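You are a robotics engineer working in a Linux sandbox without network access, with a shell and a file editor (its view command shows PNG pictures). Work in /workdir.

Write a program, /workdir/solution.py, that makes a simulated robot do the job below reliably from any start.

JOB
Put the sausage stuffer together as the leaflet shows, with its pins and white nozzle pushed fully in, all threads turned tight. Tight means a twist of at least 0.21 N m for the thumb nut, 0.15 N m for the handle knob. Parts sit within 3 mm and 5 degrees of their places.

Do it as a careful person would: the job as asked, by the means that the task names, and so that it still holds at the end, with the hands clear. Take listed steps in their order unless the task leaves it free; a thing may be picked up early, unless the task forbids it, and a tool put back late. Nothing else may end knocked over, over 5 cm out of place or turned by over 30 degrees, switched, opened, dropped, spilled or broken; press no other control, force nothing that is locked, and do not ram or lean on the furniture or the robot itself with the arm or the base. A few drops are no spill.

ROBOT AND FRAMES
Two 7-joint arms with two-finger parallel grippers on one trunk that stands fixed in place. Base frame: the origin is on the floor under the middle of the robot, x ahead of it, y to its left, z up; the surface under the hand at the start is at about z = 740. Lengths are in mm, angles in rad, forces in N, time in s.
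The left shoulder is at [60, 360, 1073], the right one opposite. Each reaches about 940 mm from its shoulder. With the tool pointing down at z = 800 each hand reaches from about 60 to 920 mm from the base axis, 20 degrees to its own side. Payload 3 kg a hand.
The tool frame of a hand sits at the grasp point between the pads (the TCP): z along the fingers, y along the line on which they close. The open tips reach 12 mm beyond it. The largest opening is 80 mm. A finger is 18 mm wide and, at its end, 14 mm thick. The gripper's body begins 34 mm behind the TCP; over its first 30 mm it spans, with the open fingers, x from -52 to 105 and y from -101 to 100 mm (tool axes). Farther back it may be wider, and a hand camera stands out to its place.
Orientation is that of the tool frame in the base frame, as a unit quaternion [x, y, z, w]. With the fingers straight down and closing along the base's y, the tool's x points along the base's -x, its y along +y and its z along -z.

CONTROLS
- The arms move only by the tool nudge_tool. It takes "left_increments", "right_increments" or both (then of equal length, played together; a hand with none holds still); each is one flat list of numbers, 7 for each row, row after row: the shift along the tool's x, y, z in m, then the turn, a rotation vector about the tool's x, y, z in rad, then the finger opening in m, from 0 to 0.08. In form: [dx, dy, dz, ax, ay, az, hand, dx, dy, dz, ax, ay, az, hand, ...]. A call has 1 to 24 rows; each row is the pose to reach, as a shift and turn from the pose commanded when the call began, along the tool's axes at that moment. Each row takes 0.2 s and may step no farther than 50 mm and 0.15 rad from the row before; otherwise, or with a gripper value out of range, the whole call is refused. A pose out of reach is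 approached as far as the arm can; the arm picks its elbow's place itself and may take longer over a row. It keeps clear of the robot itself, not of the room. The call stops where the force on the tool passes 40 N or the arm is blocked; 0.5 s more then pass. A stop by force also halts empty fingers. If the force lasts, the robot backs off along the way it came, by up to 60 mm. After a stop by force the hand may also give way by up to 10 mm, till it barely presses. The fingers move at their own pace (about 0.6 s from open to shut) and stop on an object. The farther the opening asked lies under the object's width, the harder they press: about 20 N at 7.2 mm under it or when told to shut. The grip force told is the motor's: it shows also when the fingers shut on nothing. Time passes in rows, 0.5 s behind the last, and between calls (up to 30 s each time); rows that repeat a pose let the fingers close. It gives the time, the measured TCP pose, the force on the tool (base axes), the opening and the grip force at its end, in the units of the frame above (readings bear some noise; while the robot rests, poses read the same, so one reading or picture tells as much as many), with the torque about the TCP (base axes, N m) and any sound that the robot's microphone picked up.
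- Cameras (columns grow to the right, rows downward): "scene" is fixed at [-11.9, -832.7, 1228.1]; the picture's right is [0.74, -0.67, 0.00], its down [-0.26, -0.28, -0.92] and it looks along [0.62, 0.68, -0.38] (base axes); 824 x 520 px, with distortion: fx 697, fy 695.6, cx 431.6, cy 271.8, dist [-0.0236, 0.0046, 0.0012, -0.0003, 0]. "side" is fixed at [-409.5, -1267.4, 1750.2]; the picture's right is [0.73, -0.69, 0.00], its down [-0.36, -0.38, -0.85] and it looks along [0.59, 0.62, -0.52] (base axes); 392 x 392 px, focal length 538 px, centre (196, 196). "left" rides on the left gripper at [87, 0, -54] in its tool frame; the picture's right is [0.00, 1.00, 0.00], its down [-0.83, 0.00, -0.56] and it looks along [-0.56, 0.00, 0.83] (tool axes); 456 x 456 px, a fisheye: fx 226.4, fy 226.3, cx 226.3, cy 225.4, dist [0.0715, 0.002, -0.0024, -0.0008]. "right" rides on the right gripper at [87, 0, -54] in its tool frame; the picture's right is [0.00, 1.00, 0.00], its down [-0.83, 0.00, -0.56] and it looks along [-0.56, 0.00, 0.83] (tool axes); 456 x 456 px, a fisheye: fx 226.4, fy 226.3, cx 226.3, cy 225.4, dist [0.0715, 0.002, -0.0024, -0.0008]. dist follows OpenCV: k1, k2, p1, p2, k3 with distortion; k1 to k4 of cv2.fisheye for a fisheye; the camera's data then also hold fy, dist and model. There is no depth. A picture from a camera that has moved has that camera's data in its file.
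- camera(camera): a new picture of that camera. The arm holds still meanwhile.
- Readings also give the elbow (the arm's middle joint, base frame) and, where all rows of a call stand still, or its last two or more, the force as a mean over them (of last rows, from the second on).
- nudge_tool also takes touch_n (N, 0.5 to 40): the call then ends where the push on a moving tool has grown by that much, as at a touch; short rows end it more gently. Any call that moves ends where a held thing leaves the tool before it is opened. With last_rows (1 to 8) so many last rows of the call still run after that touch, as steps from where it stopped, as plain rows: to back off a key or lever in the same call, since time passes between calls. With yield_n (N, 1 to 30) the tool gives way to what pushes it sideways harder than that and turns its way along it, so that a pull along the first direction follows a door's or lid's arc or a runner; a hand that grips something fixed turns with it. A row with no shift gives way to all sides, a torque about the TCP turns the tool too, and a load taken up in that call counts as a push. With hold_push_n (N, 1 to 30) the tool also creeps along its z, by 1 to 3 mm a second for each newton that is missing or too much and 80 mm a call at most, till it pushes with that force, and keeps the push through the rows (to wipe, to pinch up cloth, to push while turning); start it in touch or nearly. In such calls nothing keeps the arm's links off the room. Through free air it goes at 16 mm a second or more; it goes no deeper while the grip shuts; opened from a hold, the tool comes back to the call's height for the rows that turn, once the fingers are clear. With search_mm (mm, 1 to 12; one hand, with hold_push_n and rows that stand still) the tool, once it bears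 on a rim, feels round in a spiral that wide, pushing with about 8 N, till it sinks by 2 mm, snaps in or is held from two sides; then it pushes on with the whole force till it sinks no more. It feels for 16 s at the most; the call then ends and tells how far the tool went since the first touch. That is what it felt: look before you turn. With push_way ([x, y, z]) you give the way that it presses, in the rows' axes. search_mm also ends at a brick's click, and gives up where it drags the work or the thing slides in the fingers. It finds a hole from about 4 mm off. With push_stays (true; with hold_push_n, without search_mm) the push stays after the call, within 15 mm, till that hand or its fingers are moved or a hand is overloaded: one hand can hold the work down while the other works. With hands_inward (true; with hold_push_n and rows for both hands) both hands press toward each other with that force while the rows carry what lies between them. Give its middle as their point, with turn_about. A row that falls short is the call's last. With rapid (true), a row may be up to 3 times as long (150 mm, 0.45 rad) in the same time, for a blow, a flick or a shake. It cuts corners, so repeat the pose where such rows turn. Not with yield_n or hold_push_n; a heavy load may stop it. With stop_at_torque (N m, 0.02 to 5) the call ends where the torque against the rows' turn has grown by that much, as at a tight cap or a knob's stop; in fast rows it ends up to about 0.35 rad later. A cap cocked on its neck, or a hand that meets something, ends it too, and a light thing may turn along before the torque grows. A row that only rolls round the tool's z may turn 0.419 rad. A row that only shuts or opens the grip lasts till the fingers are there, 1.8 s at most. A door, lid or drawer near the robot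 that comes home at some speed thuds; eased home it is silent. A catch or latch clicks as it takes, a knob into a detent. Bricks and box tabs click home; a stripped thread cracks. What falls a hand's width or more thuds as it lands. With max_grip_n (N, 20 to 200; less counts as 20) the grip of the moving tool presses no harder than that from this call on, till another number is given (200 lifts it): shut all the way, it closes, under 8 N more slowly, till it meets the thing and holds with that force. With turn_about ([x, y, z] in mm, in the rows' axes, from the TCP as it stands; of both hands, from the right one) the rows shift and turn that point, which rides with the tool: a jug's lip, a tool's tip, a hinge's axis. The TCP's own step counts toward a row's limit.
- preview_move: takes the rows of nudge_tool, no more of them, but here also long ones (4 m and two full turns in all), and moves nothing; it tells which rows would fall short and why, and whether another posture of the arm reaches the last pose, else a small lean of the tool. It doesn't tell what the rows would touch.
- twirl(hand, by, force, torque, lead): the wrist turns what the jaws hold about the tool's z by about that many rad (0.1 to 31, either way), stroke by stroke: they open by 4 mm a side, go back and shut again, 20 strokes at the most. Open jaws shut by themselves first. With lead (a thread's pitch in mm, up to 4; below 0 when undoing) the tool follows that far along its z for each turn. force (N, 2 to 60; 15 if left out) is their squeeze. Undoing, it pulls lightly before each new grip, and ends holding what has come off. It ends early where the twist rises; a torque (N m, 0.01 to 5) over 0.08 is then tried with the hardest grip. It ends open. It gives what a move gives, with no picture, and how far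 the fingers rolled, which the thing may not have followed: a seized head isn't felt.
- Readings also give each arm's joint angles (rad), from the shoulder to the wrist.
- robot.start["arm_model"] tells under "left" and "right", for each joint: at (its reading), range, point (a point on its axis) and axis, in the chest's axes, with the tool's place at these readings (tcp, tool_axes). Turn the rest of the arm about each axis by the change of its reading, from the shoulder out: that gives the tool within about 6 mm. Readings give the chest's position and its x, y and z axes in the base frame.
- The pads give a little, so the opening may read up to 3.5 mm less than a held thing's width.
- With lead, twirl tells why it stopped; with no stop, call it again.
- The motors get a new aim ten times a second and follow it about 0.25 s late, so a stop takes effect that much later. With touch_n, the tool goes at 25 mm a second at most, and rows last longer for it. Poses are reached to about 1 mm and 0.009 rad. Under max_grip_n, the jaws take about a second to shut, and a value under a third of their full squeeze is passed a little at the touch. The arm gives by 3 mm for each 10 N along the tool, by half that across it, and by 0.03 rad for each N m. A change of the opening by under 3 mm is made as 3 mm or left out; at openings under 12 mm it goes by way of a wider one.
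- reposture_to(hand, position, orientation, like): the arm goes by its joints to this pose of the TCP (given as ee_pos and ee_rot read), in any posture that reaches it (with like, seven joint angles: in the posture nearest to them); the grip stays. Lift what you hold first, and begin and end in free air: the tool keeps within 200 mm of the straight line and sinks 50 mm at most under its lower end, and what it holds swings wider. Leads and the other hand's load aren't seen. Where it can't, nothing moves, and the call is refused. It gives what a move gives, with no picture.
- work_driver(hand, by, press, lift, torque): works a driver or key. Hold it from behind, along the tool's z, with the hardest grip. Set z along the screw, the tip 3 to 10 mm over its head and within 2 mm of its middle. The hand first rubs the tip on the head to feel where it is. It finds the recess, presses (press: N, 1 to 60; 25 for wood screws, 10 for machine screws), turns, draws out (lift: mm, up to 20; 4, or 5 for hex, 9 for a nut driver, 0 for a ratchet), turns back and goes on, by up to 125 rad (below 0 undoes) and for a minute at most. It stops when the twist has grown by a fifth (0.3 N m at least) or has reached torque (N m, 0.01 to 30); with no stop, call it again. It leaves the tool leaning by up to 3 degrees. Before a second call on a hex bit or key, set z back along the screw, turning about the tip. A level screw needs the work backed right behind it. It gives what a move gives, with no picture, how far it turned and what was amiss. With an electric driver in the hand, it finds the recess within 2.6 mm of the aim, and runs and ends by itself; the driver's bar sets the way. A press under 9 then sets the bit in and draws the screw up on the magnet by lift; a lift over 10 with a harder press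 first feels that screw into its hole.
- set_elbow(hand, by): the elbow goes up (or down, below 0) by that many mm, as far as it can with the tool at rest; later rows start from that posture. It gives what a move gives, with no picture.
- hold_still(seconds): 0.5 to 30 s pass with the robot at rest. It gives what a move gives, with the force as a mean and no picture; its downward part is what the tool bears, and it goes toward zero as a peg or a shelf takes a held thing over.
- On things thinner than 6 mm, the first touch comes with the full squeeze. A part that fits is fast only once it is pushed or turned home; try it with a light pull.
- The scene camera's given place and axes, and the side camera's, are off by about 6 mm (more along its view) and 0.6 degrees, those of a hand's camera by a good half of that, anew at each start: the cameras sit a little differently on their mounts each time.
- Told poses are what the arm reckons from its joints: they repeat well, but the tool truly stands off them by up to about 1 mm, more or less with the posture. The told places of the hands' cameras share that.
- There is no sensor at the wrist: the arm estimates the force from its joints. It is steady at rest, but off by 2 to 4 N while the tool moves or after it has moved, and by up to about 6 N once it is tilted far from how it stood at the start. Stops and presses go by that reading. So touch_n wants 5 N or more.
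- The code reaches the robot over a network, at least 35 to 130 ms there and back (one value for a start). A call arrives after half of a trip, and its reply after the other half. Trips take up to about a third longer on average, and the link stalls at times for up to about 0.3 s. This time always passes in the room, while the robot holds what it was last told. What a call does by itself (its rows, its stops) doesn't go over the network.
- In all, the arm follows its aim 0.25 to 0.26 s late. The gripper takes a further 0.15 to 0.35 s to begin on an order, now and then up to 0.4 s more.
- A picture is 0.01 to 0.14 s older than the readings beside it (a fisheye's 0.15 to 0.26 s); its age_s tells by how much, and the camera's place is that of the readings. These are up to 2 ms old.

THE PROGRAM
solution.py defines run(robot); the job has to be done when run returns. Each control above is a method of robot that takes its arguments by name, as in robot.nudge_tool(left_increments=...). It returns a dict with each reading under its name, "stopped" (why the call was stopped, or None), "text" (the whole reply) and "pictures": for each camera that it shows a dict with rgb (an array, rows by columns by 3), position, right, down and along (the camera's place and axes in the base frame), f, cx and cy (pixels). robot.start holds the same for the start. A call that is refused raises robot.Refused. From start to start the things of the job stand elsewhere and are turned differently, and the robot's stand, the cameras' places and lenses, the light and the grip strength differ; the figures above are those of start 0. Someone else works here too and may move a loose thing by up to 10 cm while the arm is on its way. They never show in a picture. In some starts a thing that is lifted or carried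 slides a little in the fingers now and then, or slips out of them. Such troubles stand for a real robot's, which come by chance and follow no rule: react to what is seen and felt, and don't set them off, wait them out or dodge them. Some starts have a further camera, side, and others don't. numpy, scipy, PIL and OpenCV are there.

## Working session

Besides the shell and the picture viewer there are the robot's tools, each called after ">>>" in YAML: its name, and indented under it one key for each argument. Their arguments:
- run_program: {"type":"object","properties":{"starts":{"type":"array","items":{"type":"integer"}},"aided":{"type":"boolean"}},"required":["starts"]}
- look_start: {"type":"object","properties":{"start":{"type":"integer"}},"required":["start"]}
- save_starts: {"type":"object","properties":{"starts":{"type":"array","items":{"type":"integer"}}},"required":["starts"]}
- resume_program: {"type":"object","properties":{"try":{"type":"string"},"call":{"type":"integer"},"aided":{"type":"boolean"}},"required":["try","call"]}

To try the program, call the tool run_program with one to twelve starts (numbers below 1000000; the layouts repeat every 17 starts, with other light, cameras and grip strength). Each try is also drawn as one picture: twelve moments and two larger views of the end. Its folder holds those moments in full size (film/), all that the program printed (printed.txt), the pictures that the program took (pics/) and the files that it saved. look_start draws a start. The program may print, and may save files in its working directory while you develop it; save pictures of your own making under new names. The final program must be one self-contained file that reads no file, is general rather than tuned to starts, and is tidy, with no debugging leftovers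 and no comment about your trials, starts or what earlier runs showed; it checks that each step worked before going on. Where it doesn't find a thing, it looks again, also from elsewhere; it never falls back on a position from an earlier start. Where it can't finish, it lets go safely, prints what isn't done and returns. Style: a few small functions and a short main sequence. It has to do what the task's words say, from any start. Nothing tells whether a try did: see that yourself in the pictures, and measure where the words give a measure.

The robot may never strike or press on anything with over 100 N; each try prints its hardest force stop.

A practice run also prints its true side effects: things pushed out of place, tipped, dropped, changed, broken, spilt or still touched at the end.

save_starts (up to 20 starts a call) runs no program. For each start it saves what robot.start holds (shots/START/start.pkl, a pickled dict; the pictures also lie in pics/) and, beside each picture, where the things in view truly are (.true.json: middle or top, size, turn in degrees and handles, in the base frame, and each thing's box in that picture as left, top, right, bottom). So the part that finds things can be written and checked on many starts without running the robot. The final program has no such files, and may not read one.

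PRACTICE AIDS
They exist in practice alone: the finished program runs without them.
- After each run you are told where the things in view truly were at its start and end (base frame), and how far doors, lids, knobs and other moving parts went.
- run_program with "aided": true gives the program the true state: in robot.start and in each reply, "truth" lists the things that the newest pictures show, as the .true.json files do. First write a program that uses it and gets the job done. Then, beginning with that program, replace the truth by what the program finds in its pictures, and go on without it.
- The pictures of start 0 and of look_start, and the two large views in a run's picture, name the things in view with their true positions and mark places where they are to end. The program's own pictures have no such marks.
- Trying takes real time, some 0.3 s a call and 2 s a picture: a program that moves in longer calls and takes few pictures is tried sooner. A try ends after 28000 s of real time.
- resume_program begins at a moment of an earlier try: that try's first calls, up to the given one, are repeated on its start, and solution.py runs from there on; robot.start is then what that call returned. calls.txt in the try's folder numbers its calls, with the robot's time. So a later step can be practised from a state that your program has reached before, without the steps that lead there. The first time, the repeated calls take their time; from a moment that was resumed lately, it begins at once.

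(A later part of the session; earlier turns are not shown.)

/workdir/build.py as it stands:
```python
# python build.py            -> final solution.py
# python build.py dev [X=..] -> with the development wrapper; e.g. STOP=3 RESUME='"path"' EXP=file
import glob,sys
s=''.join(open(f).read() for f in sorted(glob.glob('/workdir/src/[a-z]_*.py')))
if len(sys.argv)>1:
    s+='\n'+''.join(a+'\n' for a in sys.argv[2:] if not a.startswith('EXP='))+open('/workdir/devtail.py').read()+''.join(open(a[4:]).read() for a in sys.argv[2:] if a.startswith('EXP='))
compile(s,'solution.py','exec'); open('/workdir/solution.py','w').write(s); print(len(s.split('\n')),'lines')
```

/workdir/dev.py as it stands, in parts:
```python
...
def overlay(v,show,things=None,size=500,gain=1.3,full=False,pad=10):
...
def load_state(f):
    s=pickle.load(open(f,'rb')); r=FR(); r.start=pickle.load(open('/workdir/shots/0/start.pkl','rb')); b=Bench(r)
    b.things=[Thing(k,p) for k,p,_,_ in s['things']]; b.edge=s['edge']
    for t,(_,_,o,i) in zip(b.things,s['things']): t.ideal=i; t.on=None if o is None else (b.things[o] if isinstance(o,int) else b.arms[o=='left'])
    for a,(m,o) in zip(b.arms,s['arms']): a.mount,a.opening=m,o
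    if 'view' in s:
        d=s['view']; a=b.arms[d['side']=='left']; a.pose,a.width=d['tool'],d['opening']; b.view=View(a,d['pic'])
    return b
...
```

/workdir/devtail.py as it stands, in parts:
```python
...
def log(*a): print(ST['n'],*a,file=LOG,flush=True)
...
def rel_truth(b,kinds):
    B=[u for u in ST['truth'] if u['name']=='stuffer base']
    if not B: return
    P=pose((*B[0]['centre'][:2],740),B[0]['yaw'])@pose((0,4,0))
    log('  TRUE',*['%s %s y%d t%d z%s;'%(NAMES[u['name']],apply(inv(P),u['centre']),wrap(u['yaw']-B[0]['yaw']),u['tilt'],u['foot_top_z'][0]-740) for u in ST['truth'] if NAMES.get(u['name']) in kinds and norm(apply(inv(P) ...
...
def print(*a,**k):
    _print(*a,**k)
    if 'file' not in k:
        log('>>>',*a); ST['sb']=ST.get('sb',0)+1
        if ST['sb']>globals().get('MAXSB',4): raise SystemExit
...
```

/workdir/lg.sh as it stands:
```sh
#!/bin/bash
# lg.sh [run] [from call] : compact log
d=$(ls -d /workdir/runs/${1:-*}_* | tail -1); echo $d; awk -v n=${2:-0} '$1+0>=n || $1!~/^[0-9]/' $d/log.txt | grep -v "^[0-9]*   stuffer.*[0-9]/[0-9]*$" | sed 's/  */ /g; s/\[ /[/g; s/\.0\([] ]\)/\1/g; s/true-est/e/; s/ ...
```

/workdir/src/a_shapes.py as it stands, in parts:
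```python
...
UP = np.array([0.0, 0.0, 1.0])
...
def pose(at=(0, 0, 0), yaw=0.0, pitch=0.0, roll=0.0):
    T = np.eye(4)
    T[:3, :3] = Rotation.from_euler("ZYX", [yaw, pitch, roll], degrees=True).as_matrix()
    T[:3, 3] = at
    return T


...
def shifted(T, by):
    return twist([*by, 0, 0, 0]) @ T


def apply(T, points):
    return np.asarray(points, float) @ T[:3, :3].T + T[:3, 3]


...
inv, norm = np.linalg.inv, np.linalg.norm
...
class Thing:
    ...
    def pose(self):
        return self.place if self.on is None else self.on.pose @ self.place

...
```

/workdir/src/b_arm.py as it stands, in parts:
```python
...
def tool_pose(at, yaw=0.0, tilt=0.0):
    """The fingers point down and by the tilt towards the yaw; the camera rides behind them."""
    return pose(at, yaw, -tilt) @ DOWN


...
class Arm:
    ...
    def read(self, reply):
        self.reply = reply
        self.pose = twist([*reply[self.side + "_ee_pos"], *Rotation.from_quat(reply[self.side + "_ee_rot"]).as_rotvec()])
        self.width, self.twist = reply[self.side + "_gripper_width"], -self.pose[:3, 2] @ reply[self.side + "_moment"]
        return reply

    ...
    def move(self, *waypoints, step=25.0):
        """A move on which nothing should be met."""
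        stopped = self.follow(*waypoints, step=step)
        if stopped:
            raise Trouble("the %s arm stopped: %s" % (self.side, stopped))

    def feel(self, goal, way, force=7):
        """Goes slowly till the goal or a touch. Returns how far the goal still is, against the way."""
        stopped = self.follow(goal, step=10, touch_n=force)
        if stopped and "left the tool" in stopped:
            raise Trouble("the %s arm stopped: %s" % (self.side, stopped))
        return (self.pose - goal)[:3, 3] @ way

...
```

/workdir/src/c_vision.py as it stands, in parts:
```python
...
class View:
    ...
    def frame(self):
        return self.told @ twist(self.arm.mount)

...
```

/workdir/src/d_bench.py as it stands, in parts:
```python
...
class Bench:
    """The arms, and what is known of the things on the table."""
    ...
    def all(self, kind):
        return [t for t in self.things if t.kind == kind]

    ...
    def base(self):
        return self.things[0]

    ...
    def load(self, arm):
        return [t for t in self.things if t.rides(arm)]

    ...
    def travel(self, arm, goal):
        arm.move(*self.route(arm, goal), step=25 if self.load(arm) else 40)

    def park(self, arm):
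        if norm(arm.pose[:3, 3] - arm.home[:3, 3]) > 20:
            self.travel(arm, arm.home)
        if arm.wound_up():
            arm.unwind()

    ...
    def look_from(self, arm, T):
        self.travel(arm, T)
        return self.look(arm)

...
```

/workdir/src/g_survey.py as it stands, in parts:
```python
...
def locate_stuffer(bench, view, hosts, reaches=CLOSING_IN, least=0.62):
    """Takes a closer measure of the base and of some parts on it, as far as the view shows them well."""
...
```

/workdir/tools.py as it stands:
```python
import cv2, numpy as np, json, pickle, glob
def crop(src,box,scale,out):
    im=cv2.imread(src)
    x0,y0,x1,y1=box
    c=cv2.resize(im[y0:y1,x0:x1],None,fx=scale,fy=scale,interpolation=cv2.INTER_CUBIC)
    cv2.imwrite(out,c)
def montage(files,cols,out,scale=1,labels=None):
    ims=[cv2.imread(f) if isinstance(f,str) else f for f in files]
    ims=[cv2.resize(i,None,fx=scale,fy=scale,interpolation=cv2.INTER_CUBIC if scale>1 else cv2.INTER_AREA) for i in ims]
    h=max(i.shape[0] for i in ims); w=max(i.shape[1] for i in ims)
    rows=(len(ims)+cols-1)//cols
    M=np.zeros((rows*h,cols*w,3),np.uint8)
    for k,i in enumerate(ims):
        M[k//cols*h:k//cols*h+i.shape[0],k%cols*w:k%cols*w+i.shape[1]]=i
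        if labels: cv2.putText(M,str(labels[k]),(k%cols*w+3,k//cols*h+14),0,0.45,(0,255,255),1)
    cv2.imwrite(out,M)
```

```bash
cd /workdir; ./lg.sh 050 0 220 | grep -v " locate \| take True" 
```

```text
/workdir/runs/050_start0
800 STEP 12 handle
800 PLAN handle SEAT right from [465 114] grip 0 cost 2 t 0/980
809 feel left -0.7 free F [0 0.7 -0.6]
814 held [-0.6 0.6 0.1 -0.1 -0 0] 0.74/328 col 0.39 e [0 -0 0] t1
814 stuffer [-0.2 -0.1 -0.1 -0.1] 0.64/1096 plunger [0.7 0.3 0.4 0 0 -0] 0.73/64 col 0.00
817 held [-0.9 0.5 0.1 -0.2 -0.1 -0] 0.74/329 col 0.38 e [1 -1 0] t1
817 stuffer [0 0.6 -0.1 -0.3] 0.57/1596 plunger [1 1.3 0.4 0 0 -0] 0.64/101 col 0.00
820 held [-0.2 0.7 0 -0.1 0.1 -0.1] 0.74/326 col 0.34 e [0 -0 -0] t0
820 stuffer [-0.5 -0.6 -0 0.3] 0.59/1124 plunger [1 1.3 0.4 0 0 -0] 0.00/0 col 0.00
823 held [-0.5 0.4 -0.3 -0.1 -0 -0.1] 0.76/328 col 0.34 e [1 -1 0] t0
823 stuffer [-0.2 0.3 0.2 -0.1] 0.55/1122 plunger [1 1.3 0.4 0 0 -0] 0.00/0 col 0.00
827 feel left 2.7 free F [1.5 -0.6 1.6]
831 stuffer [0.1 -0.3 0.1 -0] 0.61/1503 handle [1.6 0.1 -0.8 -0.1 -0 0.1] 0.78/342 col 0.34
831 TRUE handle [-1 0 218] y-180 t0 z210.0;
831 STEP 13 knob
831 PLAN knob SEAT right from [474 -93] grip 0 cost 0 t 1509/1032
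839 feel left -0.4 free F [-0.9 0.1 -1.8]
844 held [-0.3 0.7 -0.5 -0 -0 -0] 0.49/136 col 0.64 e [0 1 -1] t0
844 stuffer [0.9 0.1 -0.2 -0.1] 0.63/1468 plunger [0.5 1.4 0.4 0 0 -0] 0.67/26 col 0.00
847 held [-0.5 0.8 -0.7 -0 -0 -0] 0.53/135 col 0.63 e [-0 1 -1] t0
847 stuffer [-0.5 -0 0.1 0.1] 0.60/1751 plunger [0.5 1.4 0.4 0 0 -0] 0.27/29 col 0.00
850 held [-0.5 0.6 -0.5 -0 -0 -0] 0.49/136 col 0.66 e [1 1 -0] t0
850 stuffer [0.2 -0.1 0.2 0.1] 0.59/1741 plunger [0.5 1.4 0.4 0 0 -0] 0.28/28 col 0.00
853 held [-0.3 0.4 -0.8 0 -0 -0] 0.49/139 col 0.67 e [0 1 -1] t0
853 stuffer [-0.4 0.2 -0.1 -0.1] 0.61/1719 plunger [0.5 1.4 0.4 0 0 -0] 0.32/19 col 0.00
857 feel left 3.6 touch F [-0.5 -0.8 -1.4]
862 stuffer [0.1 0.3 -0.3 -0.1] 0.55/2063 knob [0.3 1.9 7.8 -0.4 -0 0] 0.52/163 col 0.74
862 TRUE knob [0 0 245] y35 t0 z233.0;
866 stuffer [-1.1 -0.4 0.8 -0.2] 0.54/2054 plunger [0.2 1.5 0.4 0 0 -0] 0.81/8 col 0.00
869 feel left 1.2 free F [0.7 -1.3 -1.9]
871 feel left 0.7 free F [-2.3 0.4 -0.2]
946 twirl the twist at the wrist rose to the torque asked for
954 twist True need 0.32 [(0.04, 40.6), (0.3, 25.6), (0.28, 25.6), (0.37, 25.6), (0.29, 25.6), (0.37, 25.9)]
959 stuffer [-0.2 -0.9 -0.6 0.5] 0.49/1307 knob [1.2 -0.4 1.3 0 0.1 0] 0.52/109 col 0.68
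959 TRUE knob [0 0 238] y117 t0 z226.0;
959 >>> Setback: no hand gets at the pin
963 unwind right
990 SURVEY done t 2044/2513 [1.2 -1.9 3.7 -0.1 -0.3 0] [-2.2 2.1 -4.2 0 -0.5 -0.2]
990 >>> Setback: no hand gets at the pin
990 EXIT
990 END t 2044/2513
```

```bash
cd /workdir; for d in runs/037_start*; do echo $d $(stat -c %y $d/solution.py | cut -c12-19) $(stat -c %y $d/views.pkl | cut -c12-19) $(stat -c %y $d/film.png | cut -c12-19); done; sed -n '870,876p;940,950p' runs/050_start0/calls.txt | tr '\n' ';'; ls -l --time-style=full-iso runs/050_start0/*.pkl | awk '{print $7,$9}' | tail -5; nproc; uptime
```

```text
runs/037_start17 05:39:20 05:40:43 00:00:00
runs/037_start18 05:39:21 05:40:33 00:00:00
runs/037_start19 05:39:21 05:40:46 00:00:00
runs/037_start20 05:39:33 05:40:54 00:00:00
runs/037_start21 05:39:33 05:41:02 00:00:00
runs/037_start22 05:39:21 05:40:33 00:00:00
runs/037_start23 05:39:32 05:40:44 00:00:00
runs/037_start24 05:39:43 05:40:50 00:00:00
runs/037_start25 05:39:32 05:40:33 00:00:00
870 1573.5 s nudge_tool;871 1575.8 s nudge_tool;872 1583.3 s twirl;873 1586.5 s nudge_tool;874 1593.9 s twirl;875 1597.1 s nudge_tool;876 1604.5 s twirl;940 1948.6 s twirl;941 1951.8 s nudge_tool;942 1959.3 s twirl;943 1962.4 s nudge_tool;944 1969.9 s twirl;945 1973.0 s nudge_tool;946 1986.4 s twirl;947 1987.2 s nudge_tool;948 1988.8 s nudge_tool;949 1989.5 s nudge_tool;950 1990.3 s nudge_tool;09:06:50.365338992 runs/050_start0/m959.pkl
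08:41:51.938377005 runs/050_start0/s800.pkl
08:42:43.437508230 runs/050_start0/s831.pkl
09:07:24.649516614 runs/050_start0/s990.pkl
09:07:24.647656963 runs/050_start0/views990.pkl
2
 09:08:47 up  6:09,  0 users,  load average: 0.00, 0.00, 0.00
```

View /workdir/runs/050_start0/film.png

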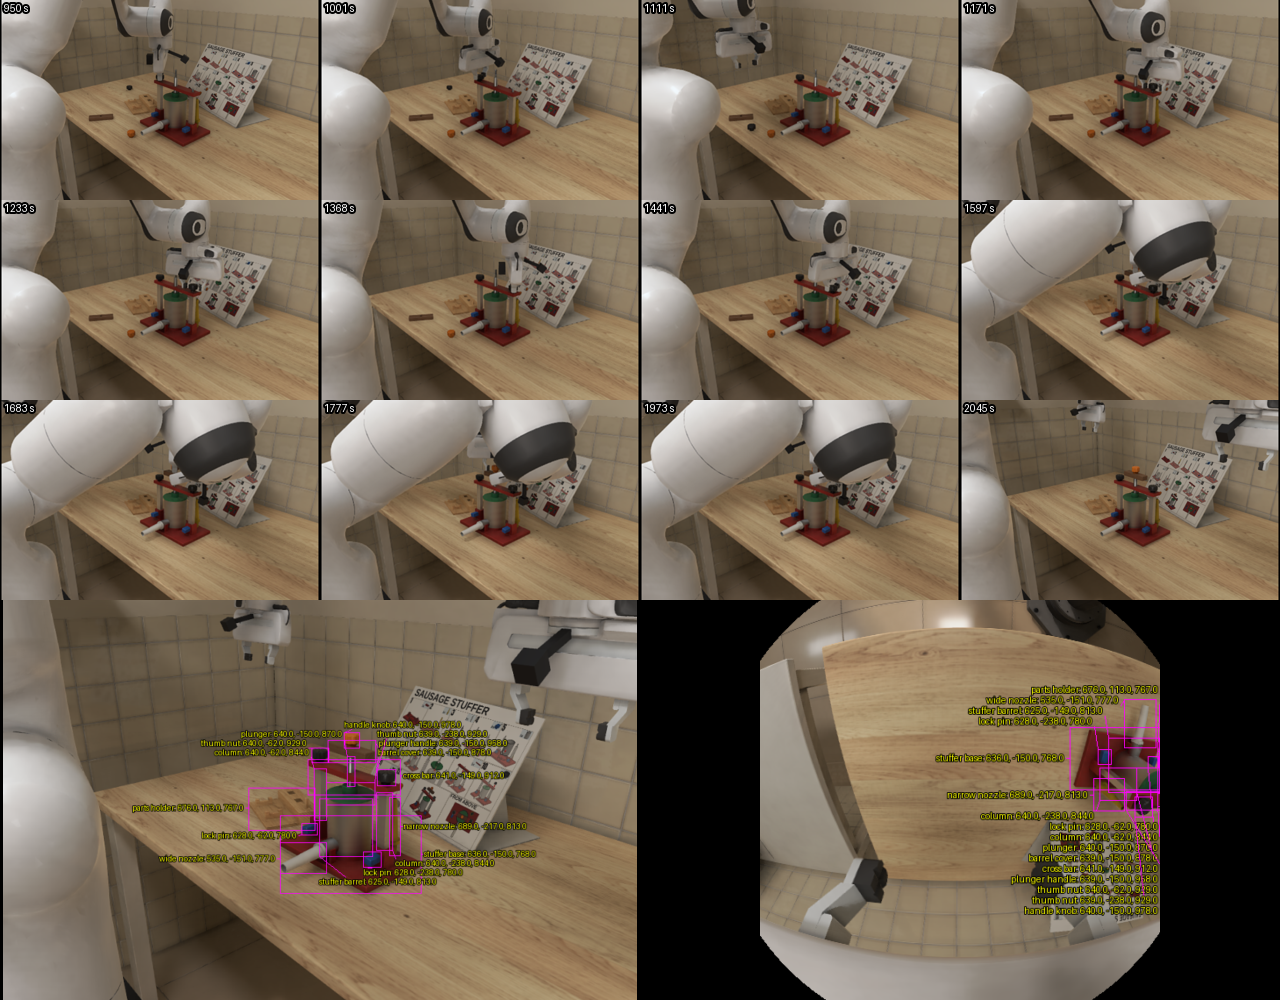

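```bash
cd /workdir; cat > v/q.py <<'E'
exec(open('/workdir/dev.py').read())
ims=[]
for f in ('047_start0/m203','047_start0/m283','047_start0/m312','048_start0/m612','048_start0/m800'):
    b=load_state(f'runs/{f}.pkl'); v=b.view
    locate_stuffer(b,v,{})
    P=min([t for t in b.all('pin') if t.on is b.base],key=lambda t:norm(t.pose[:3,3]-v.frame[:3,3]))
    ims.append(overlay(v,[P],b.things,size=300,pad=14,gain=1.8))
    S=pickle.load(open(f'runs/{f}.pkl','rb'))['truth']; print([u for u in S if u['name']=='lock pin'][0])
montage(ims,5,'v/a.jpg')
E
python v/q.py
```

```text
{'name': 'lock pin', 'centre': [629.0, -62.0, 780.0], 'size': [18.0, 60.0, 16.0], 'yaw': -90.0, 'tilt': 2, 'foot_top_z': [771.0, 789.0]}
{'name': 'lock pin', 'centre': [629.0, -62.0, 780.0], 'size': [18.0, 60.0, 16.0], 'yaw': -90.0, 'tilt': 2, 'foot_top_z': [771.0, 789.0]}
{'name': 'lock pin', 'centre': [629.0, -62.0, 780.0], 'size': [18.0, 60.0, 16.0], 'yaw': -90.0, 'tilt': 2, 'foot_top_z': [771.0, 789.0]}
{'name': 'lock pin', 'centre': [629.0, -62.0, 780.0], 'size': [18.0, 60.0, 16.0], 'yaw': -91.0, 'tilt': 9, 'foot_top_z': [769.0, 790.0]}
{'name': 'lock pin', 'centre': [628.0, -62.0, 780.0], 'size': [18.0, 60.0, 16.0], 'yaw': -92.0, 'tilt': 9, 'foot_top_z': [769.0, 790.0]}
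```

View /workdir/v/a.jpg

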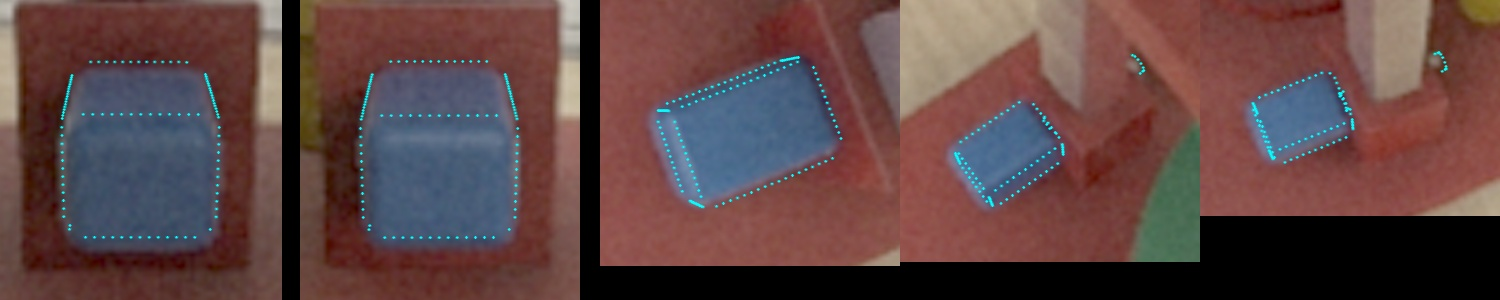

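```bash
cd /workdir; cat > v/e1.py <<'E'

def experiment(R):
    b=Bench(R); r,l=b.arms; B=b.base.pose; pin=[t for t in b.all('pin') if t.on is b.base][0]
    def shot(tag):
        l.opening=60
        v=b.look_from(l,B@tool_pose((-88+35,-24,215),0,-34+12)); rel_truth(b,{'pin'}); 
        cv2.imwrite(tag+'1.png',overlay(v,[pin],b.things,size=450,pad=14,gain=1.8))
        v=b.look_from(l,B@tool_pose((-125,-16,85),0,25)); rel_truth(b,{'pin'})
        cv2.imwrite(tag+'2.png',overlay(v,[pin],b.things,size=450,pad=25,gain=1.8))
    shot('a')
    l.opening=0; b.travel(l,B@tool_pose((-88,-75,60),90,33)); l.move(B@tool_pose((-88,-62,44.5),90,33))
    r.opening=0; b.travel(r,B@tool_pose((75,100,70),-90,0)); r.move(B@tool_pose((75,100,16),-90,0)); r.feel(B@tool_pose((75,76,16),-90,0),UP,5)
    for f in (10,18,28):
        l.feel(B@tool_pose((-88,-38,44.5),90,33),B[:3,1],f); log(apply(inv(B),l.pose[:3,3])); R.camera(camera='scene'); rel_truth(b,{'pin'}); log([u for u in ST['truth'] if 'base' in u['name']]); l.move(shifted(l.pose,-12*B[:3,1]))
    r.move(shifted(r.pose,10*B[:3,1])); r.move(shifted(r.pose,100*UP)); b.park(r); l.move(shifted(l.pose,40*UP)); shot('b')
E
python build.py dev EXP=v/e1.py RESUME='"/workdir/runs/047_start0/s203.pkl"'
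```

```text
1631 lines
```

>>> resume_program:
  try: "047_start0"
  call: 203
  aided: true

```text
start 0: the program did not end by itself; ended at 27674 s after 35643 calls; force stops 0; side effects: none; picture: runs/051_start0/film.png
truly, at the start (base frame, mm): stuffer base middle [636.0, -150.0, 768.0], turned -90.0 degrees; column middle [728.0, 148.0, 834.0], turned -109.0 degrees; lock pin middle [516.0, -224.0, 748.0], turned -177.0 degrees; column middle [710.0, 96.0, 834.0], turned -109.0 degrees; lock pin middle [435.0, -8.0, 748.0], turned 150.0 degrees; stuffer barrel middle [634.0, -367.0, 797.0], turned 118.0 degrees; wide nozzle middle [646.0, 126.0, 770.0], turned -91.0 degrees; plunger middle [551.0, -572.0, 850.0], turned -177.0 degrees; barrel cover middle [476.0, -403.0, 754.0], turned -132.0 degrees; cross bar middle [583.0, 258.0, 746.0], turned 7.0 degrees; plunger handle middle [465.0, 115.0, 748.0], turned 150.0 degrees; narrow nozzle middle [692.0, 46.0, 827.0], turned -109.0 degrees; thumb nut middle [497.0, -21.0, 751.0], turned -103.0 degrees; thumb nut middle [759.0, -83.0, 751.0], turned -55.0 degrees; handle knob middle [473.0, -93.0, 752.0], turned 7.0 degrees; parts holder middle [676.0, 113.0, 767.0], turned -109.0 degrees
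truly, at the end (base frame, mm): stuffer base middle [636.0, -150.0, 768.0], turned -90.0 degrees; column middle [640.0, -238.0, 844.0], turned -90.0 degrees; lock pin middle [629.0, -62.0, 780.0], turned -90.0 degrees; column middle [640.0, -62.0, 844.0], turned -90.0 degrees; lock pin middle [435.0, -8.0, 748.0], turned 150.0 degrees; stuffer barrel middle [634.0, -367.0, 797.0], turned 118.0 degrees; wide nozzle middle [646.0, 126.0, 770.0], turned -91.0 degrees; plunger middle [551.0, -572.0, 850.0], turned -177.0 degrees; barrel cover middle [476.0, -403.0, 754.0], turned -132.0 degrees; cross bar middle [583.0, 258.0, 746.0], turned 7.0 degrees; plunger handle middle [465.0, 115.0, 748.0], turned 150.0 degrees; narrow nozzle middle [690.0, -216.0, 813.0], turned -150.0 degrees; thumb nut middle [497.0, -21.0, 751.0], turned -103.0 degrees; thumb nut middle [772.0, 350.0, 751.0], turned 36.0 degrees; handle knob middle [473.0, -93.0, 752.0], turned 7.0 degrees; parts holder middle [676.0, 113.0, 767.0], turned -109.0 degrees
```

```bash
cd /workdir; ./lg.sh 051 0 250; python - <<'E'
from tools import *
montage(sorted(glob.glob('runs/051*/[ab][12].png')),4,'v/a.jpg',0.85)
E
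```

```text
/workdir/runs/051_start0
204 !! nudge_tool left hand out of reach, approached as far as the arm can: row 20 (row 20: the arm would meet the other arm; short by 6 mm and 0.017 rad) | left joints allow a turn about the tool's z of: [2.094, 0]
205 !! nudge_tool left hand out of reach, approached as far as the arm can: row 1 (row 1: the arm would meet the other arm; short by 30 mm and 0.017 rad) | left joints allow a turn about the tool's z of: [2.094, 0]
207 TRUE pin [-88 -11 40] y0 t2 z31.0;
208 !! nudge_tool left hand out of reach, approached as far as the arm can: row 1 (row 1: the arm would meet the other arm; short by 27 mm and 0.122 rad) | left joints allow a turn about the tool's z of: [2.094, 0]
210 TRUE pin [-88 -11 40] y0 t2 z31.0;
211 !! nudge_tool left hand out of reach, approached as far as the arm can: row 1 (row 1: the arm would meet the other arm; short by 17 mm and 0.122 rad) | left joints allow a turn about the tool's z of: [2.094, 0]
212 !! nudge_tool left hand out of reach, approached as far as the arm can: row 1 (row 1: the arm would meet the other arm; short by 18 mm and 0.122 rad) | left joints allow a turn about the tool's z of: [2.094, 0]
213 !! nudge_tool right hand out of reach, approached as far as the arm can: row 1 (row 1: the arm would meet the other arm; short by 12 mm and 0 rad) | right joints allow a turn about the tool's z of: [0.524, 0]
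214 !! nudge_tool right hand out of reach, approached as far as the arm can: row 1 (row 1: the arm would meet the other arm; short by 15 mm and 0.122 rad) | right joints allow a turn about the tool's z of: [0.524, 0]
215 !! nudge_tool right hand out of reach, approached as far as the arm can: row 1 (row 1: the arm would meet the other arm; short by 12 mm and 0.122 rad) | right joints allow a turn about the tool's z of: [0.524, 0]
216 !! nudge_tool right hand out of reach, approached as far as the arm can: row 1 (row 1: the arm would meet the other arm; short by 12 mm and 0.122 rad) | right joints allow a turn about the tool's z of: [0.524, 0]
217 !! nudge_tool right hand out of reach, approached as far as the arm can: row 1 (row 1: the arm would meet the other arm; short by 12 mm and 0.122 rad) | right joints allow a turn about the tool's z of: [0.524, 0]
218 !! nudge_tool right hand out of reach, approached as far as the arm can: row 1 (row 1: the arm would meet the other arm; short by 12 mm and 0.122 rad) | right joints allow a turn about the tool's z of: [0.524, 0]
219 !! nudge_tool right hand out of reach, approached as far as the arm can: row 1 (row 1: the arm would meet the other arm; short by 12 mm and 0.122 rad) | right joints allow a turn about the tool's z of: [0.524, 0]
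220 !! nudge_tool right hand out of reach, approached as far as the arm can: row 1 (row 1: the arm would meet the other arm; short by 12 mm and 0.122 rad) | right joints allow a turn about the tool's z of: [0.524, 0]
221 !! nudge_tool right hand out of reach, approached as far as the arm can: row 1 (row 1: the arm would meet the other arm; short by 12 mm and 0.122 rad) | right joints allow a turn about the tool's z of: [0.524, 0]
222 !! nudge_tool right hand out of reach, approached as far as the arm can: row 1 (row 1: the arm would meet the other arm; short by 12 mm and 0.122 rad) | right joints allow a turn about the tool's z of: [0.524, 0]
223 !! nudge_tool right hand out of reach, approached as far as the arm can: row 1 (row 1: the arm would meet the other arm; short by 12 mm and 0.122 rad) | right joints allow a turn about the tool's z of: [0.524, 0]
224 !! nudge_tool right hand out of reach, approached as far as the arm can: row 1 (row 1: the arm would meet the other arm; short by 12 mm and 0.122 rad) | right joints allow a turn about the tool's z of: [0.524, 0]
225 !! nudge_tool right hand out of reach, approached as far as the arm can: row 1 (row 1: the arm would meet the other arm; short by 12 mm and 0.122 rad) | right joints allow a turn about the tool's z of: [0.524, 0]
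226 !! nudge_tool right hand out of reach, approached as far as the arm can: row 1 (row 1: the arm would meet the other arm; short by 12 mm and 0.122 rad) | right joints allow a turn about the tool's z of: [0.524, 0]
227 !! nudge_tool right hand out of reach, approached as far as the arm can: row 1 (row 1: the arm would meet the other arm; short by 12 mm and 0.122 rad) | right joints allow a turn about the tool's z of: [0.524, 0]
228 !! nudge_tool right hand out of reach, approached as far as the arm can: row 1 (row 1: the arm would meet the other arm; short by 12 mm and 0.122 rad) | right joints allow a turn about the tool's z of: [0.524, 0]
229 !! nudge_tool right hand out of reach, approached as far as the arm can: row 1 (row 1: the arm would meet the other arm; short by 12 mm and 0.122 rad) | right joints allow a turn about the tool's z of: [0.524, 0]
230 !! nudge_tool right hand out of reach, approached as far as the arm can: row 1 (row 1: the arm would meet the other arm; short by 12 mm and 0.122 rad) | right joints allow a turn about the tool's z of: [0.524, 0]
231 !! nudge_tool right hand out of reach, approached as far as the arm can: row 1 (row 1: the arm would meet the other arm; short by 12 mm and 0.122 rad) | right joints allow a turn about the tool's z of: [0.524, 0]
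232 !! nudge_tool right hand out of reach, approached as far as the arm can: row 1 (row 1: the arm would meet the other arm; short by 12 mm and 0.122 rad) | right joints allow a turn about the tool's z of: [0.524, 0]
233 !! nudge_tool right hand out of reach, approached as far as the arm can: row 1 (row 1: the arm would meet the other arm; short by 12 mm and 0.122 rad) | right joints allow a turn about the tool's z of: [0.524, 0]
234 !! nudge_tool right hand out of reach, approached as far as the arm can: row 1 (row 1: the arm would meet the other arm; short by 12 mm and 0.122 rad) | right joints allow a turn about the tool's z of: [0.524, 0]
235 !! nudge_tool right hand out of reach, approached as far as the arm can: row 1 (row 1: the arm would meet the other arm; short by 12 mm and 0.122 rad) | right joints allow a turn about the tool's z of: [0.524, 0]
236 !! nudge_tool right hand out of reach, approached as far as the arm can: row 1 (row 1: the arm would meet the other arm; short by 12 mm and 0.122 rad) | right joints allow a turn about the tool's z of: [0.524, 0]
237 !! nudge_tool right hand out of reach, approached as far as the arm can: row 1 (row 1: the arm would meet the other arm; short by 12 mm and 0.122 rad) | right joints allow a turn about the tool's z of: [0.524, 0]
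238 !! nudge_tool right hand out of reach, approached as far as the arm can: row 1 (row 1: the arm would meet the other arm; short by 12 mm and 0.122 rad) | right joints allow a turn about the tool's z of: [0.524, 0]
239 !! nudge_tool right hand out of reach, approached as far as the arm can: row 1 (row 1: the arm would meet the other arm; short by 12 mm and 0.122 rad) | right joints allow a turn about the tool's z of: [0.524, 0]
240 !! nudge_tool right hand out of reach, approached as far as the arm can: row 1 (row 1: the arm would meet the other arm; short by 12 mm and 0.122 rad) | right joints allow a turn about the tool's z of: [0.524, 0]
241 !! nudge_tool right hand out of reach, approached as far as the arm can: row 1 (row 1: the arm would meet the other arm; short by 12 mm and 0.122 rad) | right joints allow a turn about the tool's z of: [0.524, 0]
242 !! nudge_tool right hand out of reach, approached as far as the arm can: row 1 (row 1: the arm would meet the other arm; short by 12 mm and 0.122 rad) | right joints allow a turn about the tool's z of: [0.524, 0]
243 !! nudge_tool right hand out of reach, approached as far as the arm can: row 1 (row 1: the arm would meet the other arm; short by 12 mm and 0.122 rad) | right joints allow a turn about the tool's z of: [0.524, 0]
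244 !! nudge_tool right hand out of reach, approached as far as the arm can: row 1 (row 1: the arm would meet the other arm; short by 12 mm and 0.122 rad) | right joints allow a turn about the tool's z of: [0.524, 0]
245 !! nudge_tool right hand out of reach, approached as far as the arm can: row 1 (row 1: the arm would meet the other arm; short by 12 mm and 0.122 rad) | right joints allow a turn about the tool's z of: [0.524, 0]
246 !! nudge_tool right hand out of reach, approached as far as the arm can: row 1 (row 1: the arm would meet the other arm; short by 12 mm and 0.122 rad) | right joints allow a turn about the tool's z of: [0.524, 0]
247 !! nudge_tool right hand out of reach, approached as far as the arm can: row 1 (row 1: the arm would meet the other arm; short by 12 mm and 0.122 rad) | right joints allow a turn about the tool's z of: [0.524, 0]
248 !! nudge_tool right hand out of reach, approached as far as the arm can: row 1 (row 1: the arm would meet the other arm; short by 12 mm and 0.122 rad) | right joints allow a turn about the tool's z of: [0.524, 0]
249 !! nudge_tool right hand out of reach, approached as far as the arm can: row 1 (row 1: the arm would meet the other arm; short by 12 mm and 0.122 rad) | right joints allow a turn about the tool's z of: [0.524, 0]
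250 !! nudge_tool right hand out of reach, approached as far as the arm can: row 1 (row 1: the arm would meet the other arm; short by 12 mm and 0.122 rad) | right joints allow a turn about the tool's z of: [0.524, 0]
251 !! nudge_tool right hand out of reach, approached as far as the arm can: row 1 (row 1: the arm would meet the other arm; short by 12 mm and 0.122 rad) | right joints allow a turn about the tool's z of: [0.524, 0]
252 !! nudge_tool right hand out of reach, approached as far as the arm can: row 1 (row 1: the arm would meet the other arm; short by 12 mm and 0.122 rad) | right joints allow a turn about the tool's z of: [0.524, 0]
253 !! nudge_tool right hand out of reach, approached as far as the arm can: row 1 (row 1: the arm would meet the other arm; short by 12 mm and 0.122 rad) | right joints allow a turn about the tool's z of: [0.524, 0]
254 !! nudge_tool right hand out of reach, approached as far as the arm can: row 1 (row 1: the arm would meet the other arm; short by 12 mm and 0.122 rad) | right joints allow a turn about the tool's z of: [0.524, 0]
255 !! nudge_tool right hand out of reach, approached as far as the arm can: row 1 (row 1: the arm would meet the other arm; short by 12 mm and 0.122 rad) | right joints allow a turn about the tool's z of: [0.524, 0]
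256 !! nudge_tool right hand out of reach, approached as far as the arm can: row 1 (row 1: the arm would meet the other arm; short by 12 mm and 0.122 rad) | right joints allow a turn about the tool's z of: [0.524, 0]
257 !! nudge_tool right hand out of reach, approached as far as the arm can: row 1 (row 1: the arm would meet the other arm; short by 12 mm and 0.122 rad) | right joints allow a turn about the tool's z of: [0.524, 0]
258 !! nudge_tool right hand out of reach, approached as far as the arm can: row 1 (row 1: the arm would meet the other arm; short by 12 mm and 0.122 rad) | right joints allow a turn about the tool's z of: [0.524, 0]
259 !! nudge_tool right hand out of reach, approached as far as the arm can: row 1 (row 1: the arm would meet the other arm; short by 12 mm and 0.122 rad) | right joints allow a turn about the tool's z of: [0.524, 0]
260 !! nudge_tool right hand out of reach, approached as far as the arm can: row 1 (row 1: the arm would meet the other arm; short by 12 mm and 0.122 rad) | right joints allow a turn about the tool's z of: [0.524, 0]
261 !! nudge_tool right hand out of reach, approached as far as the arm can: row 1 (row 1: the arm would meet the other arm; short by 12 mm and 0.122 rad) | right joints allow a turn about the tool's z of: [0.524, 0]
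262 !! nudge_tool right hand out of reach, approached as far as the arm can: row 1 (row 1: the arm would meet the other arm; short by 12 mm and 0.122 rad) | right joints allow a turn about the tool's z of: [0.524, 0]
263 !! nudge_tool right hand out of reach, approached as far as the arm can: row 1 (row 1: the arm would meet the other arm; short by 12 mm and 0.122 rad) | right joints allow a turn about the tool's z of: [0.524, 0]
264 !! nudge_tool right hand out of reach, approached as far as the arm can: row 1 (row 1: the arm would meet the other arm; short by 12 mm and 0.122 rad) | right joints allow a turn about the tool's z of: [0.524, 0]
265 !! nudge_tool right hand out of reach, approached as far as the arm can: row 1 (row 1: the arm would meet the other arm; short by 12 mm and 0.122 rad) | right joints allow a turn about the tool's z of: [0.524, 0]
266 !! nudge_tool right hand out of reach, approached as far as the arm can: row 1 (row 1: the arm would meet the other arm; short by 12 mm and 0.122 rad) | right joints allow a turn about the tool's z of: [0.524, 0]
267 !! nudge_tool right hand out of reach, approached as far as the arm can: row 1 (row 1: the arm would meet the other arm; short by 12 mm and 0.122 rad) | right joints allow a turn about the tool's z of: [0.524, 0]
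268 !! nudge_tool right hand out of reach, approached as far as the arm can: row 1 (row 1: the arm would meet the other arm; short by 12 mm and 0.122 rad) | right joints allow a turn about the tool's z of: [0.524, 0]
269 !! nudge_tool right hand out of reach, approached as far as the arm can: row 1 (row 1: the arm would meet the other arm; short by 12 mm and 0.122 rad) | right joints allow a turn about the tool's z of: [0.524, 0]
270 !! nudge_tool right hand out of reach, approached as far as the arm can: row 1 (row 1: the arm would meet the other arm; short by 12 mm and 0.122 rad) | right joints allow a turn about the tool's z of: [0.524, 0]
271 !! nudge_tool right hand out of reach, approached as far as the arm can: row 1 (row 1: the arm would meet the other arm; short by 12 mm and 0.122 rad) | right joints allow a turn about the tool's z of: [0.524, 0]
272 !! nudge_tool right hand out of reach, approached as far as the arm can: row 1 (row 1: the arm would meet the other arm; short by 12 mm and 0.122 rad) | right joints allow a turn about the tool's z of: [0.524, 0]
273 !! nudge_tool right hand out of reach, approached as far as the arm can: row 1 (row 1: the arm would meet the other arm; short by 12 mm and 0.122 rad) | right joints allow a turn about the tool's z of: [0.524, 0]
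274 !! nudge_tool right hand out of reach, approached as far as the arm can: row 1 (row 1: the arm would meet the other arm; short by 12 mm and 0.122 rad) | right joints allow a turn about the tool's z of: [0.524, 0]
275 !! nudge_tool right hand out of reach, approached as far as the arm can: row 1 (row 1: the arm would meet the other arm; short by 12 mm and 0.122 rad) | right joints allow a turn about the tool's z of: [0.524, 0]
276 !! nudge_tool right hand out of reach, approached as far as the arm can: row 1 (row 1: the arm would meet the other arm; short by 12 mm and 0.122 rad) | right joints allow a turn about the tool's z of: [0.524, 0]
< truncated lines 73-35573 >
...low a turn about the tool's z of: [0.524, 0]
35778 !! nudge_tool right hand out of reach, approached as far as the arm can: row 1 (row 1: the arm would meet the other arm; short by 12 mm and 0.122 rad) | right joints allow a turn about the tool's z of: [0.524, 0]
35779 !! nudge_tool right hand out of reach, approached as far as the arm can: row 1 (row 1: the arm would meet the other arm; short by 12 mm and 0.122 rad) | right joints allow a turn about the tool's z of: [0.524, 0]
35780 !! nudge_tool right hand out of reach, approached as far as the arm can: row 1 (row 1: the arm would meet the other arm; short by 12 mm and 0.122 rad) | right joints allow a turn about the tool's z of: [0.524, 0]
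35781 !! nudge_tool right hand out of reach, approached as far as the arm can: row 1 (row 1: the arm would meet the other arm; short by 12 mm and 0.122 rad) | right joints allow a turn about the tool's z of: [0.524, 0]
35782 !! nudge_tool right hand out of reach, approached as far as the arm can: row 1 (row 1: the arm would meet the other arm; short by 12 mm and 0.122 rad) | right joints allow a turn about the tool's z of: [0.524, 0]
35783 !! nudge_tool right hand out of reach, approached as far as the arm can: row 1 (row 1: the arm would meet the other arm; short by 12 mm and 0.122 rad) | right joints allow a turn about the tool's z of: [0.524, 0]
35784 !! nudge_tool right hand out of reach, approached as far as the arm can: row 1 (row 1: the arm would meet the other arm; short by 12 mm and 0.122 rad) | right joints allow a turn about the tool's z of: [0.524, 0]
35785 !! nudge_tool right hand out of reach, approached as far as the arm can: row 1 (row 1: the arm would meet the other arm; short by 12 mm and 0.122 rad) | right joints allow a turn about the tool's z of: [0.524, 0]
35786 !! nudge_tool right hand out of reach, approached as far as the arm can: row 1 (row 1: the arm would meet the other arm; short by 12 mm and 0.122 rad) | right joints allow a turn about the tool's z of: [0.524, 0]
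35787 !! nudge_tool right hand out of reach, approached as far as the arm can: row 1 (row 1: the arm would meet the other arm; short by 12 mm and 0.122 rad) | right joints allow a turn about the tool's z of: [0.524, 0]
35788 !! nudge_tool right hand out of reach, approached as far as the arm can: row 1 (row 1: the arm would meet the other arm; short by 12 mm and 0.122 rad) | right joints allow a turn about the tool's z of: [0.524, 0]
35789 !! nudge_tool right hand out of reach, approached as far as the arm can: row 1 (row 1: the arm would meet the other arm; short by 12 mm and 0.122 rad) | right joints allow a turn about the tool's z of: [0.524, 0]
35790 !! nudge_tool right hand out of reach, approached as far as the arm can: row 1 (row 1: the arm would meet the other arm; short by 12 mm and 0.122 rad) | right joints allow a turn about the tool's z of: [0.524, 0]
35791 !! nudge_tool right hand out of reach, approached as far as the arm can: row 1 (row 1: the arm would meet the other arm; short by 12 mm and 0.122 rad) | right joints allow a turn about the tool's z of: [0.524, 0]
35792 !! nudge_tool right hand out of reach, approached as far as the arm can: row 1 (row 1: the arm would meet the other arm; short by 12 mm and 0.122 rad) | right joints allow a turn about the tool's z of: [0.524, 0]
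35793 !! nudge_tool right hand out of reach, approached as far as the arm can: row 1 (row 1: the arm would meet the other arm; short by 12 mm and 0.122 rad) | right joints allow a turn about the tool's z of: [0.524, 0]
35794 !! nudge_tool right hand out of reach, approached as far as the arm can: row 1 (row 1: the arm would meet the other arm; short by 12 mm and 0.122 rad) | right joints allow a turn about the tool's z of: [0.524, 0]
35795 !! nudge_tool right hand out of reach, approached as far as the arm can: row 1 (row 1: the arm would meet the other arm; short by 12 mm and 0.122 rad) | right joints allow a turn about the tool's z of: [0.524, 0]
35796 !! nudge_tool right hand out of reach, approached as far as the arm can: row 1 (row 1: the arm would meet the other arm; short by 12 mm and 0.122 rad) | right joints allow a turn about the tool's z of: [0.524, 0]
35797 !! nudge_tool right hand out of reach, approached as far as the arm can: row 1 (row 1: the arm would meet the other arm; short by 12 mm and 0.122 rad) | right joints allow a turn about the tool's z of: [0.524, 0]
35798 !! nudge_tool right hand out of reach, approached as far as the arm can: row 1 (row 1: the arm would meet the other arm; short by 12 mm and 0.122 rad) | right joints allow a turn about the tool's z of: [0.524, 0]
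35799 !! nudge_tool right hand out of reach, approached as far as the arm can: row 1 (row 1: the arm would meet the other arm; short by 12 mm and 0.122 rad) | right joints allow a turn about the tool's z of: [0.524, 0]
35800 !! nudge_tool right hand out of reach, approached as far as the arm can: row 1 (row 1: the arm would meet the other arm; short by 12 mm and 0.122 rad) | right joints allow a turn about the tool's z of: [0.524, 0]
35801 !! nudge_tool right hand out of reach, approached as far as the arm can: row 1 (row 1: the arm would meet the other arm; short by 12 mm and 0.122 rad) | right joints allow a turn about the tool's z of: [0.524, 0]
35802 !! nudge_tool right hand out of reach, approached as far as the arm can: row 1 (row 1: the arm would meet the other arm; short by 12 mm and 0.122 rad) | right joints allow a turn about the tool's z of: [0.524, 0]
35803 !! nudge_tool right hand out of reach, approached as far as the arm can: row 1 (row 1: the arm would meet the other arm; short by 12 mm and 0.122 rad) | right joints allow a turn about the tool's z of: [0.524, 0]
35804 !! nudge_tool right hand out of reach, approached as far as the arm can: row 1 (row 1: the arm would meet the other arm; short by 12 mm and 0.122 rad) | right joints allow a turn about the tool's z of: [0.524, 0]
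35805 !! nudge_tool right hand out of reach, approached as far as the arm can: row 1 (row 1: the arm would meet the other arm; short by 12 mm and 0.122 rad) | right joints allow a turn about the tool's z of: [0.524, 0]
35806 !! nudge_tool right hand out of reach, approached as far as the arm can: row 1 (row 1: the arm would meet the other arm; short by 12 mm and 0.122 rad) | right joints allow a turn about the tool's z of: [0.524, 0]
35807 !! nudge_tool right hand out of reach, approached as far as the arm can: row 1 (row 1: the arm would meet the other arm; short by 12 mm and 0.122 rad) | right joints allow a turn about the tool's z of: [0.524, 0]
35808 !! nudge_tool right hand out of reach, approached as far as the arm can: row 1 (row 1: the arm would meet the other arm; short by 12 mm and 0.122 rad) | right joints allow a turn about the tool's z of: [0.524, 0]
35809 !! nudge_tool right hand out of reach, approached as far as the arm can: row 1 (row 1: the arm would meet the other arm; short by 12 mm and 0.122 rad) | right joints allow a turn about the tool's z of: [0.524, 0]
35810 !! nudge_tool right hand out of reach, approached as far as the arm can: row 1 (row 1: the arm would meet the other arm; short by 12 mm and 0.122 rad) | right joints allow a turn about the tool's z of: [0.524, 0]
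35811 !! nudge_tool right hand out of reach, approached as far as the arm can: row 1 (row 1: the arm would meet the other arm; short by 12 mm and 0.122 rad) | right joints allow a turn about the tool's z of: [0.524, 0]
35812 !! nudge_tool right hand out of reach, approached as far as the arm can: row 1 (row 1: the arm would meet the other arm; short by 12 mm and 0.122 rad) | right joints allow a turn about the tool's z of: [0.524, 0]
35813 !! nudge_tool right hand out of reach, approached as far as the arm can: row 1 (row 1: the arm would meet the other arm; short by 12 mm and 0.122 rad) | right joints allow a turn about the tool's z of: [0.524, 0]
35814 !! nudge_tool right hand out of reach, approached as far as the arm can: row 1 (row 1: the arm would meet the other arm; short by 12 mm and 0.122 rad) | right joints allow a turn about the tool's z of: [0.524, 0]
35815 !! nudge_tool right hand out of reach, approached as far as the arm can: row 1 (row 1: the arm would meet the other arm; short by 12 mm and 0.122 rad) | right joints allow a turn about the tool's z of: [0.524, 0]
35816 !! nudge_tool right hand out of reach, approached as far as the arm can: row 1 (row 1: the arm would meet the other arm; short by 12 mm and 0.122 rad) | right joints allow a turn about the tool's z of: [0.524, 0]
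35817 !! nudge_tool right hand out of reach, approached as far as the arm can: row 1 (row 1: the arm would meet the other arm; short by 12 mm and 0.122 rad) | right joints allow a turn about the tool's z of: [0.524, 0]
35818 !! nudge_tool right hand out of reach, approached as far as the arm can: row 1 (row 1: the arm would meet the other arm; short by 12 mm and 0.122 rad) | right joints allow a turn about the tool's z of: [0.524, 0]
35819 !! nudge_tool right hand out of reach, approached as far as the arm can: row 1 (row 1: the arm would meet the other arm; short by 12 mm and 0.122 rad) | right joints allow a turn about the tool's z of: [0.524, 0]
35820 !! nudge_tool right hand out of reach, approached as far as the arm can: row 1 (row 1: the arm would meet the other arm; short by 12 mm and 0.122 rad) | right joints allow a turn about the tool's z of: [0.524, 0]
35821 !! nudge_tool right hand out of reach, approached as far as the arm can: row 1 (row 1: the arm would meet the other arm; short by 12 mm and 0.122 rad) | right joints allow a turn about the tool's z of: [0.524, 0]
35822 !! nudge_tool right hand out of reach, approached as far as the arm can: row 1 (row 1: the arm would meet the other arm; short by 12 mm and 0.122 rad) | right joints allow a turn about the tool's z of: [0.524, 0]
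35823 !! nudge_tool right hand out of reach, approached as far as the arm can: row 1 (row 1: the arm would meet the other arm; short by 12 mm and 0.122 rad) | right joints allow a turn about the tool's z of: [0.524, 0]
35824 !! nudge_tool right hand out of reach, approached as far as the arm can: row 1 (row 1: the arm would meet the other arm; short by 12 mm and 0.122 rad) | right joints allow a turn about the tool's z of: [0.524, 0]
35825 !! nudge_tool right hand out of reach, approached as far as the arm can: row 1 (row 1: the arm would meet the other arm; short by 12 mm and 0.122 rad) | right joints allow a turn about the tool's z of: [0.524, 0]
35826 !! nudge_tool right hand out of reach, approached as far as the arm can: row 1 (row 1: the arm would meet the other arm; short by 12 mm and 0.122 rad) | right joints allow a turn about the tool's z of: [0.524, 0]
35827 !! nudge_tool right hand out of reach, approached as far as the arm can: row 1 (row 1: the arm would meet the other arm; short by 12 mm and 0.122 rad) | right joints allow a turn about the tool's z of: [0.524, 0]
35828 !! nudge_tool right hand out of reach, approached as far as the arm can: row 1 (row 1: the arm would meet the other arm; short by 12 mm and 0.122 rad) | right joints allow a turn about the tool's z of: [0.524, 0]
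35829 !! nudge_tool right hand out of reach, approached as far as the arm can: row 1 (row 1: the arm would meet the other arm; short by 12 mm and 0.122 rad) | right joints allow a turn about the tool's z of: [0.524, 0]
35830 !! nudge_tool right hand out of reach, approached as far as the arm can: row 1 (row 1: the arm would meet the other arm; short by 12 mm and 0.122 rad) | right joints allow a turn about the tool's z of: [0.524, 0]
35831 !! nudge_tool right hand out of reach, approached as far as the arm can: row 1 (row 1: the arm would meet the other arm; short by 12 mm and 0.122 rad) | right joints allow a turn about the tool's z of: [0.524, 0]
35832 !! nudge_tool right hand out of reach, approached as far as the arm can: row 1 (row 1: the arm would meet the other arm; short by 12 mm and 0.122 rad) | right joints allow a turn about the tool's z of: [0.524, 0]
35833 !! nudge_tool right hand out of reach, approached as far as the arm can: row 1 (row 1: the arm would meet the other arm; short by 12 mm and 0.122 rad) | right joints allow a turn about the tool's z of: [0.524, 0]
35834 !! nudge_tool right hand out of reach, approached as far as the arm can: row 1 (row 1: the arm would meet the other arm; short by 12 mm and 0.122 rad) | right joints allow a turn about the tool's z of: [0.524, 0]
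35835 !! nudge_tool right hand out of reach, approached as far as the arm can: row 1 (row 1: the arm would meet the other arm; short by 12 mm and 0.122 rad) | right joints allow a turn about the tool's z of: [0.524, 0]
35836 !! nudge_tool right hand out of reach, approached as far as the arm can: row 1 (row 1: the arm would meet the other arm; short by 12 mm and 0.122 rad) | right joints allow a turn about the tool's z of: [0.524, 0]
35837 !! nudge_tool right hand out of reach, approached as far as the arm can: row 1 (row 1: the arm would meet the other arm; short by 12 mm and 0.122 rad) | right joints allow a turn about the tool's z of: [0.524, 0]
35838 !! nudge_tool right hand out of reach, approached as far as the arm can: row 1 (row 1: the arm would meet the other arm; short by 12 mm and 0.122 rad) | right joints allow a turn about the tool's z of: [0.524, 0]
35839 !! nudge_tool right hand out of reach, approached as far as the arm can: row 1 (row 1: the arm would meet the other arm; short by 12 mm and 0.122 rad) | right joints allow a turn about the tool's z of: [0.524, 0]
35840 !! nudge_tool right hand out of reach, approached as far as the arm can: row 1 (row 1: the arm would meet the other arm; short by 12 mm and 0.122 rad) | right joints allow a turn about the tool's z of: [0.524, 0]
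35841 !! nudge_tool right hand out of reach, approached as far as the arm can: row 1 (row 1: the arm would meet the other arm; short by 12 mm and 0.122 rad) | right joints allow a turn about the tool's z of: [0.524, 0]
35842 !! nudge_tool right hand out of reach, approached as far as the arm can: row 1 (row 1: the arm would meet the other arm; short by 12 mm and 0.122 rad) | right joints allow a turn about the tool's z of: [0.524, 0]
35843 !! nudge_tool right hand out of reach, approached as far as the arm can: row 1 (row 1: the arm would meet the other arm; short by 12 mm and 0.122 rad) | right joints allow a turn about the tool's z of: [0.524, 0]
35844 !! nudge_tool right hand out of reach, approached as far as the arm can: row 1 (row 1: the arm would meet the other arm; short by 12 mm and 0.122 rad) | right joints allow a turn about the tool's z of: [0.524, 0]
35845 !! nudge_tool right hand out of reach, approached as far as the arm can: row 1 (row 1: the arm would meet the other arm; short by 12 mm and 0.122 rad) | right joints allow a turn about the tool's z of: [0.524, 0]
```

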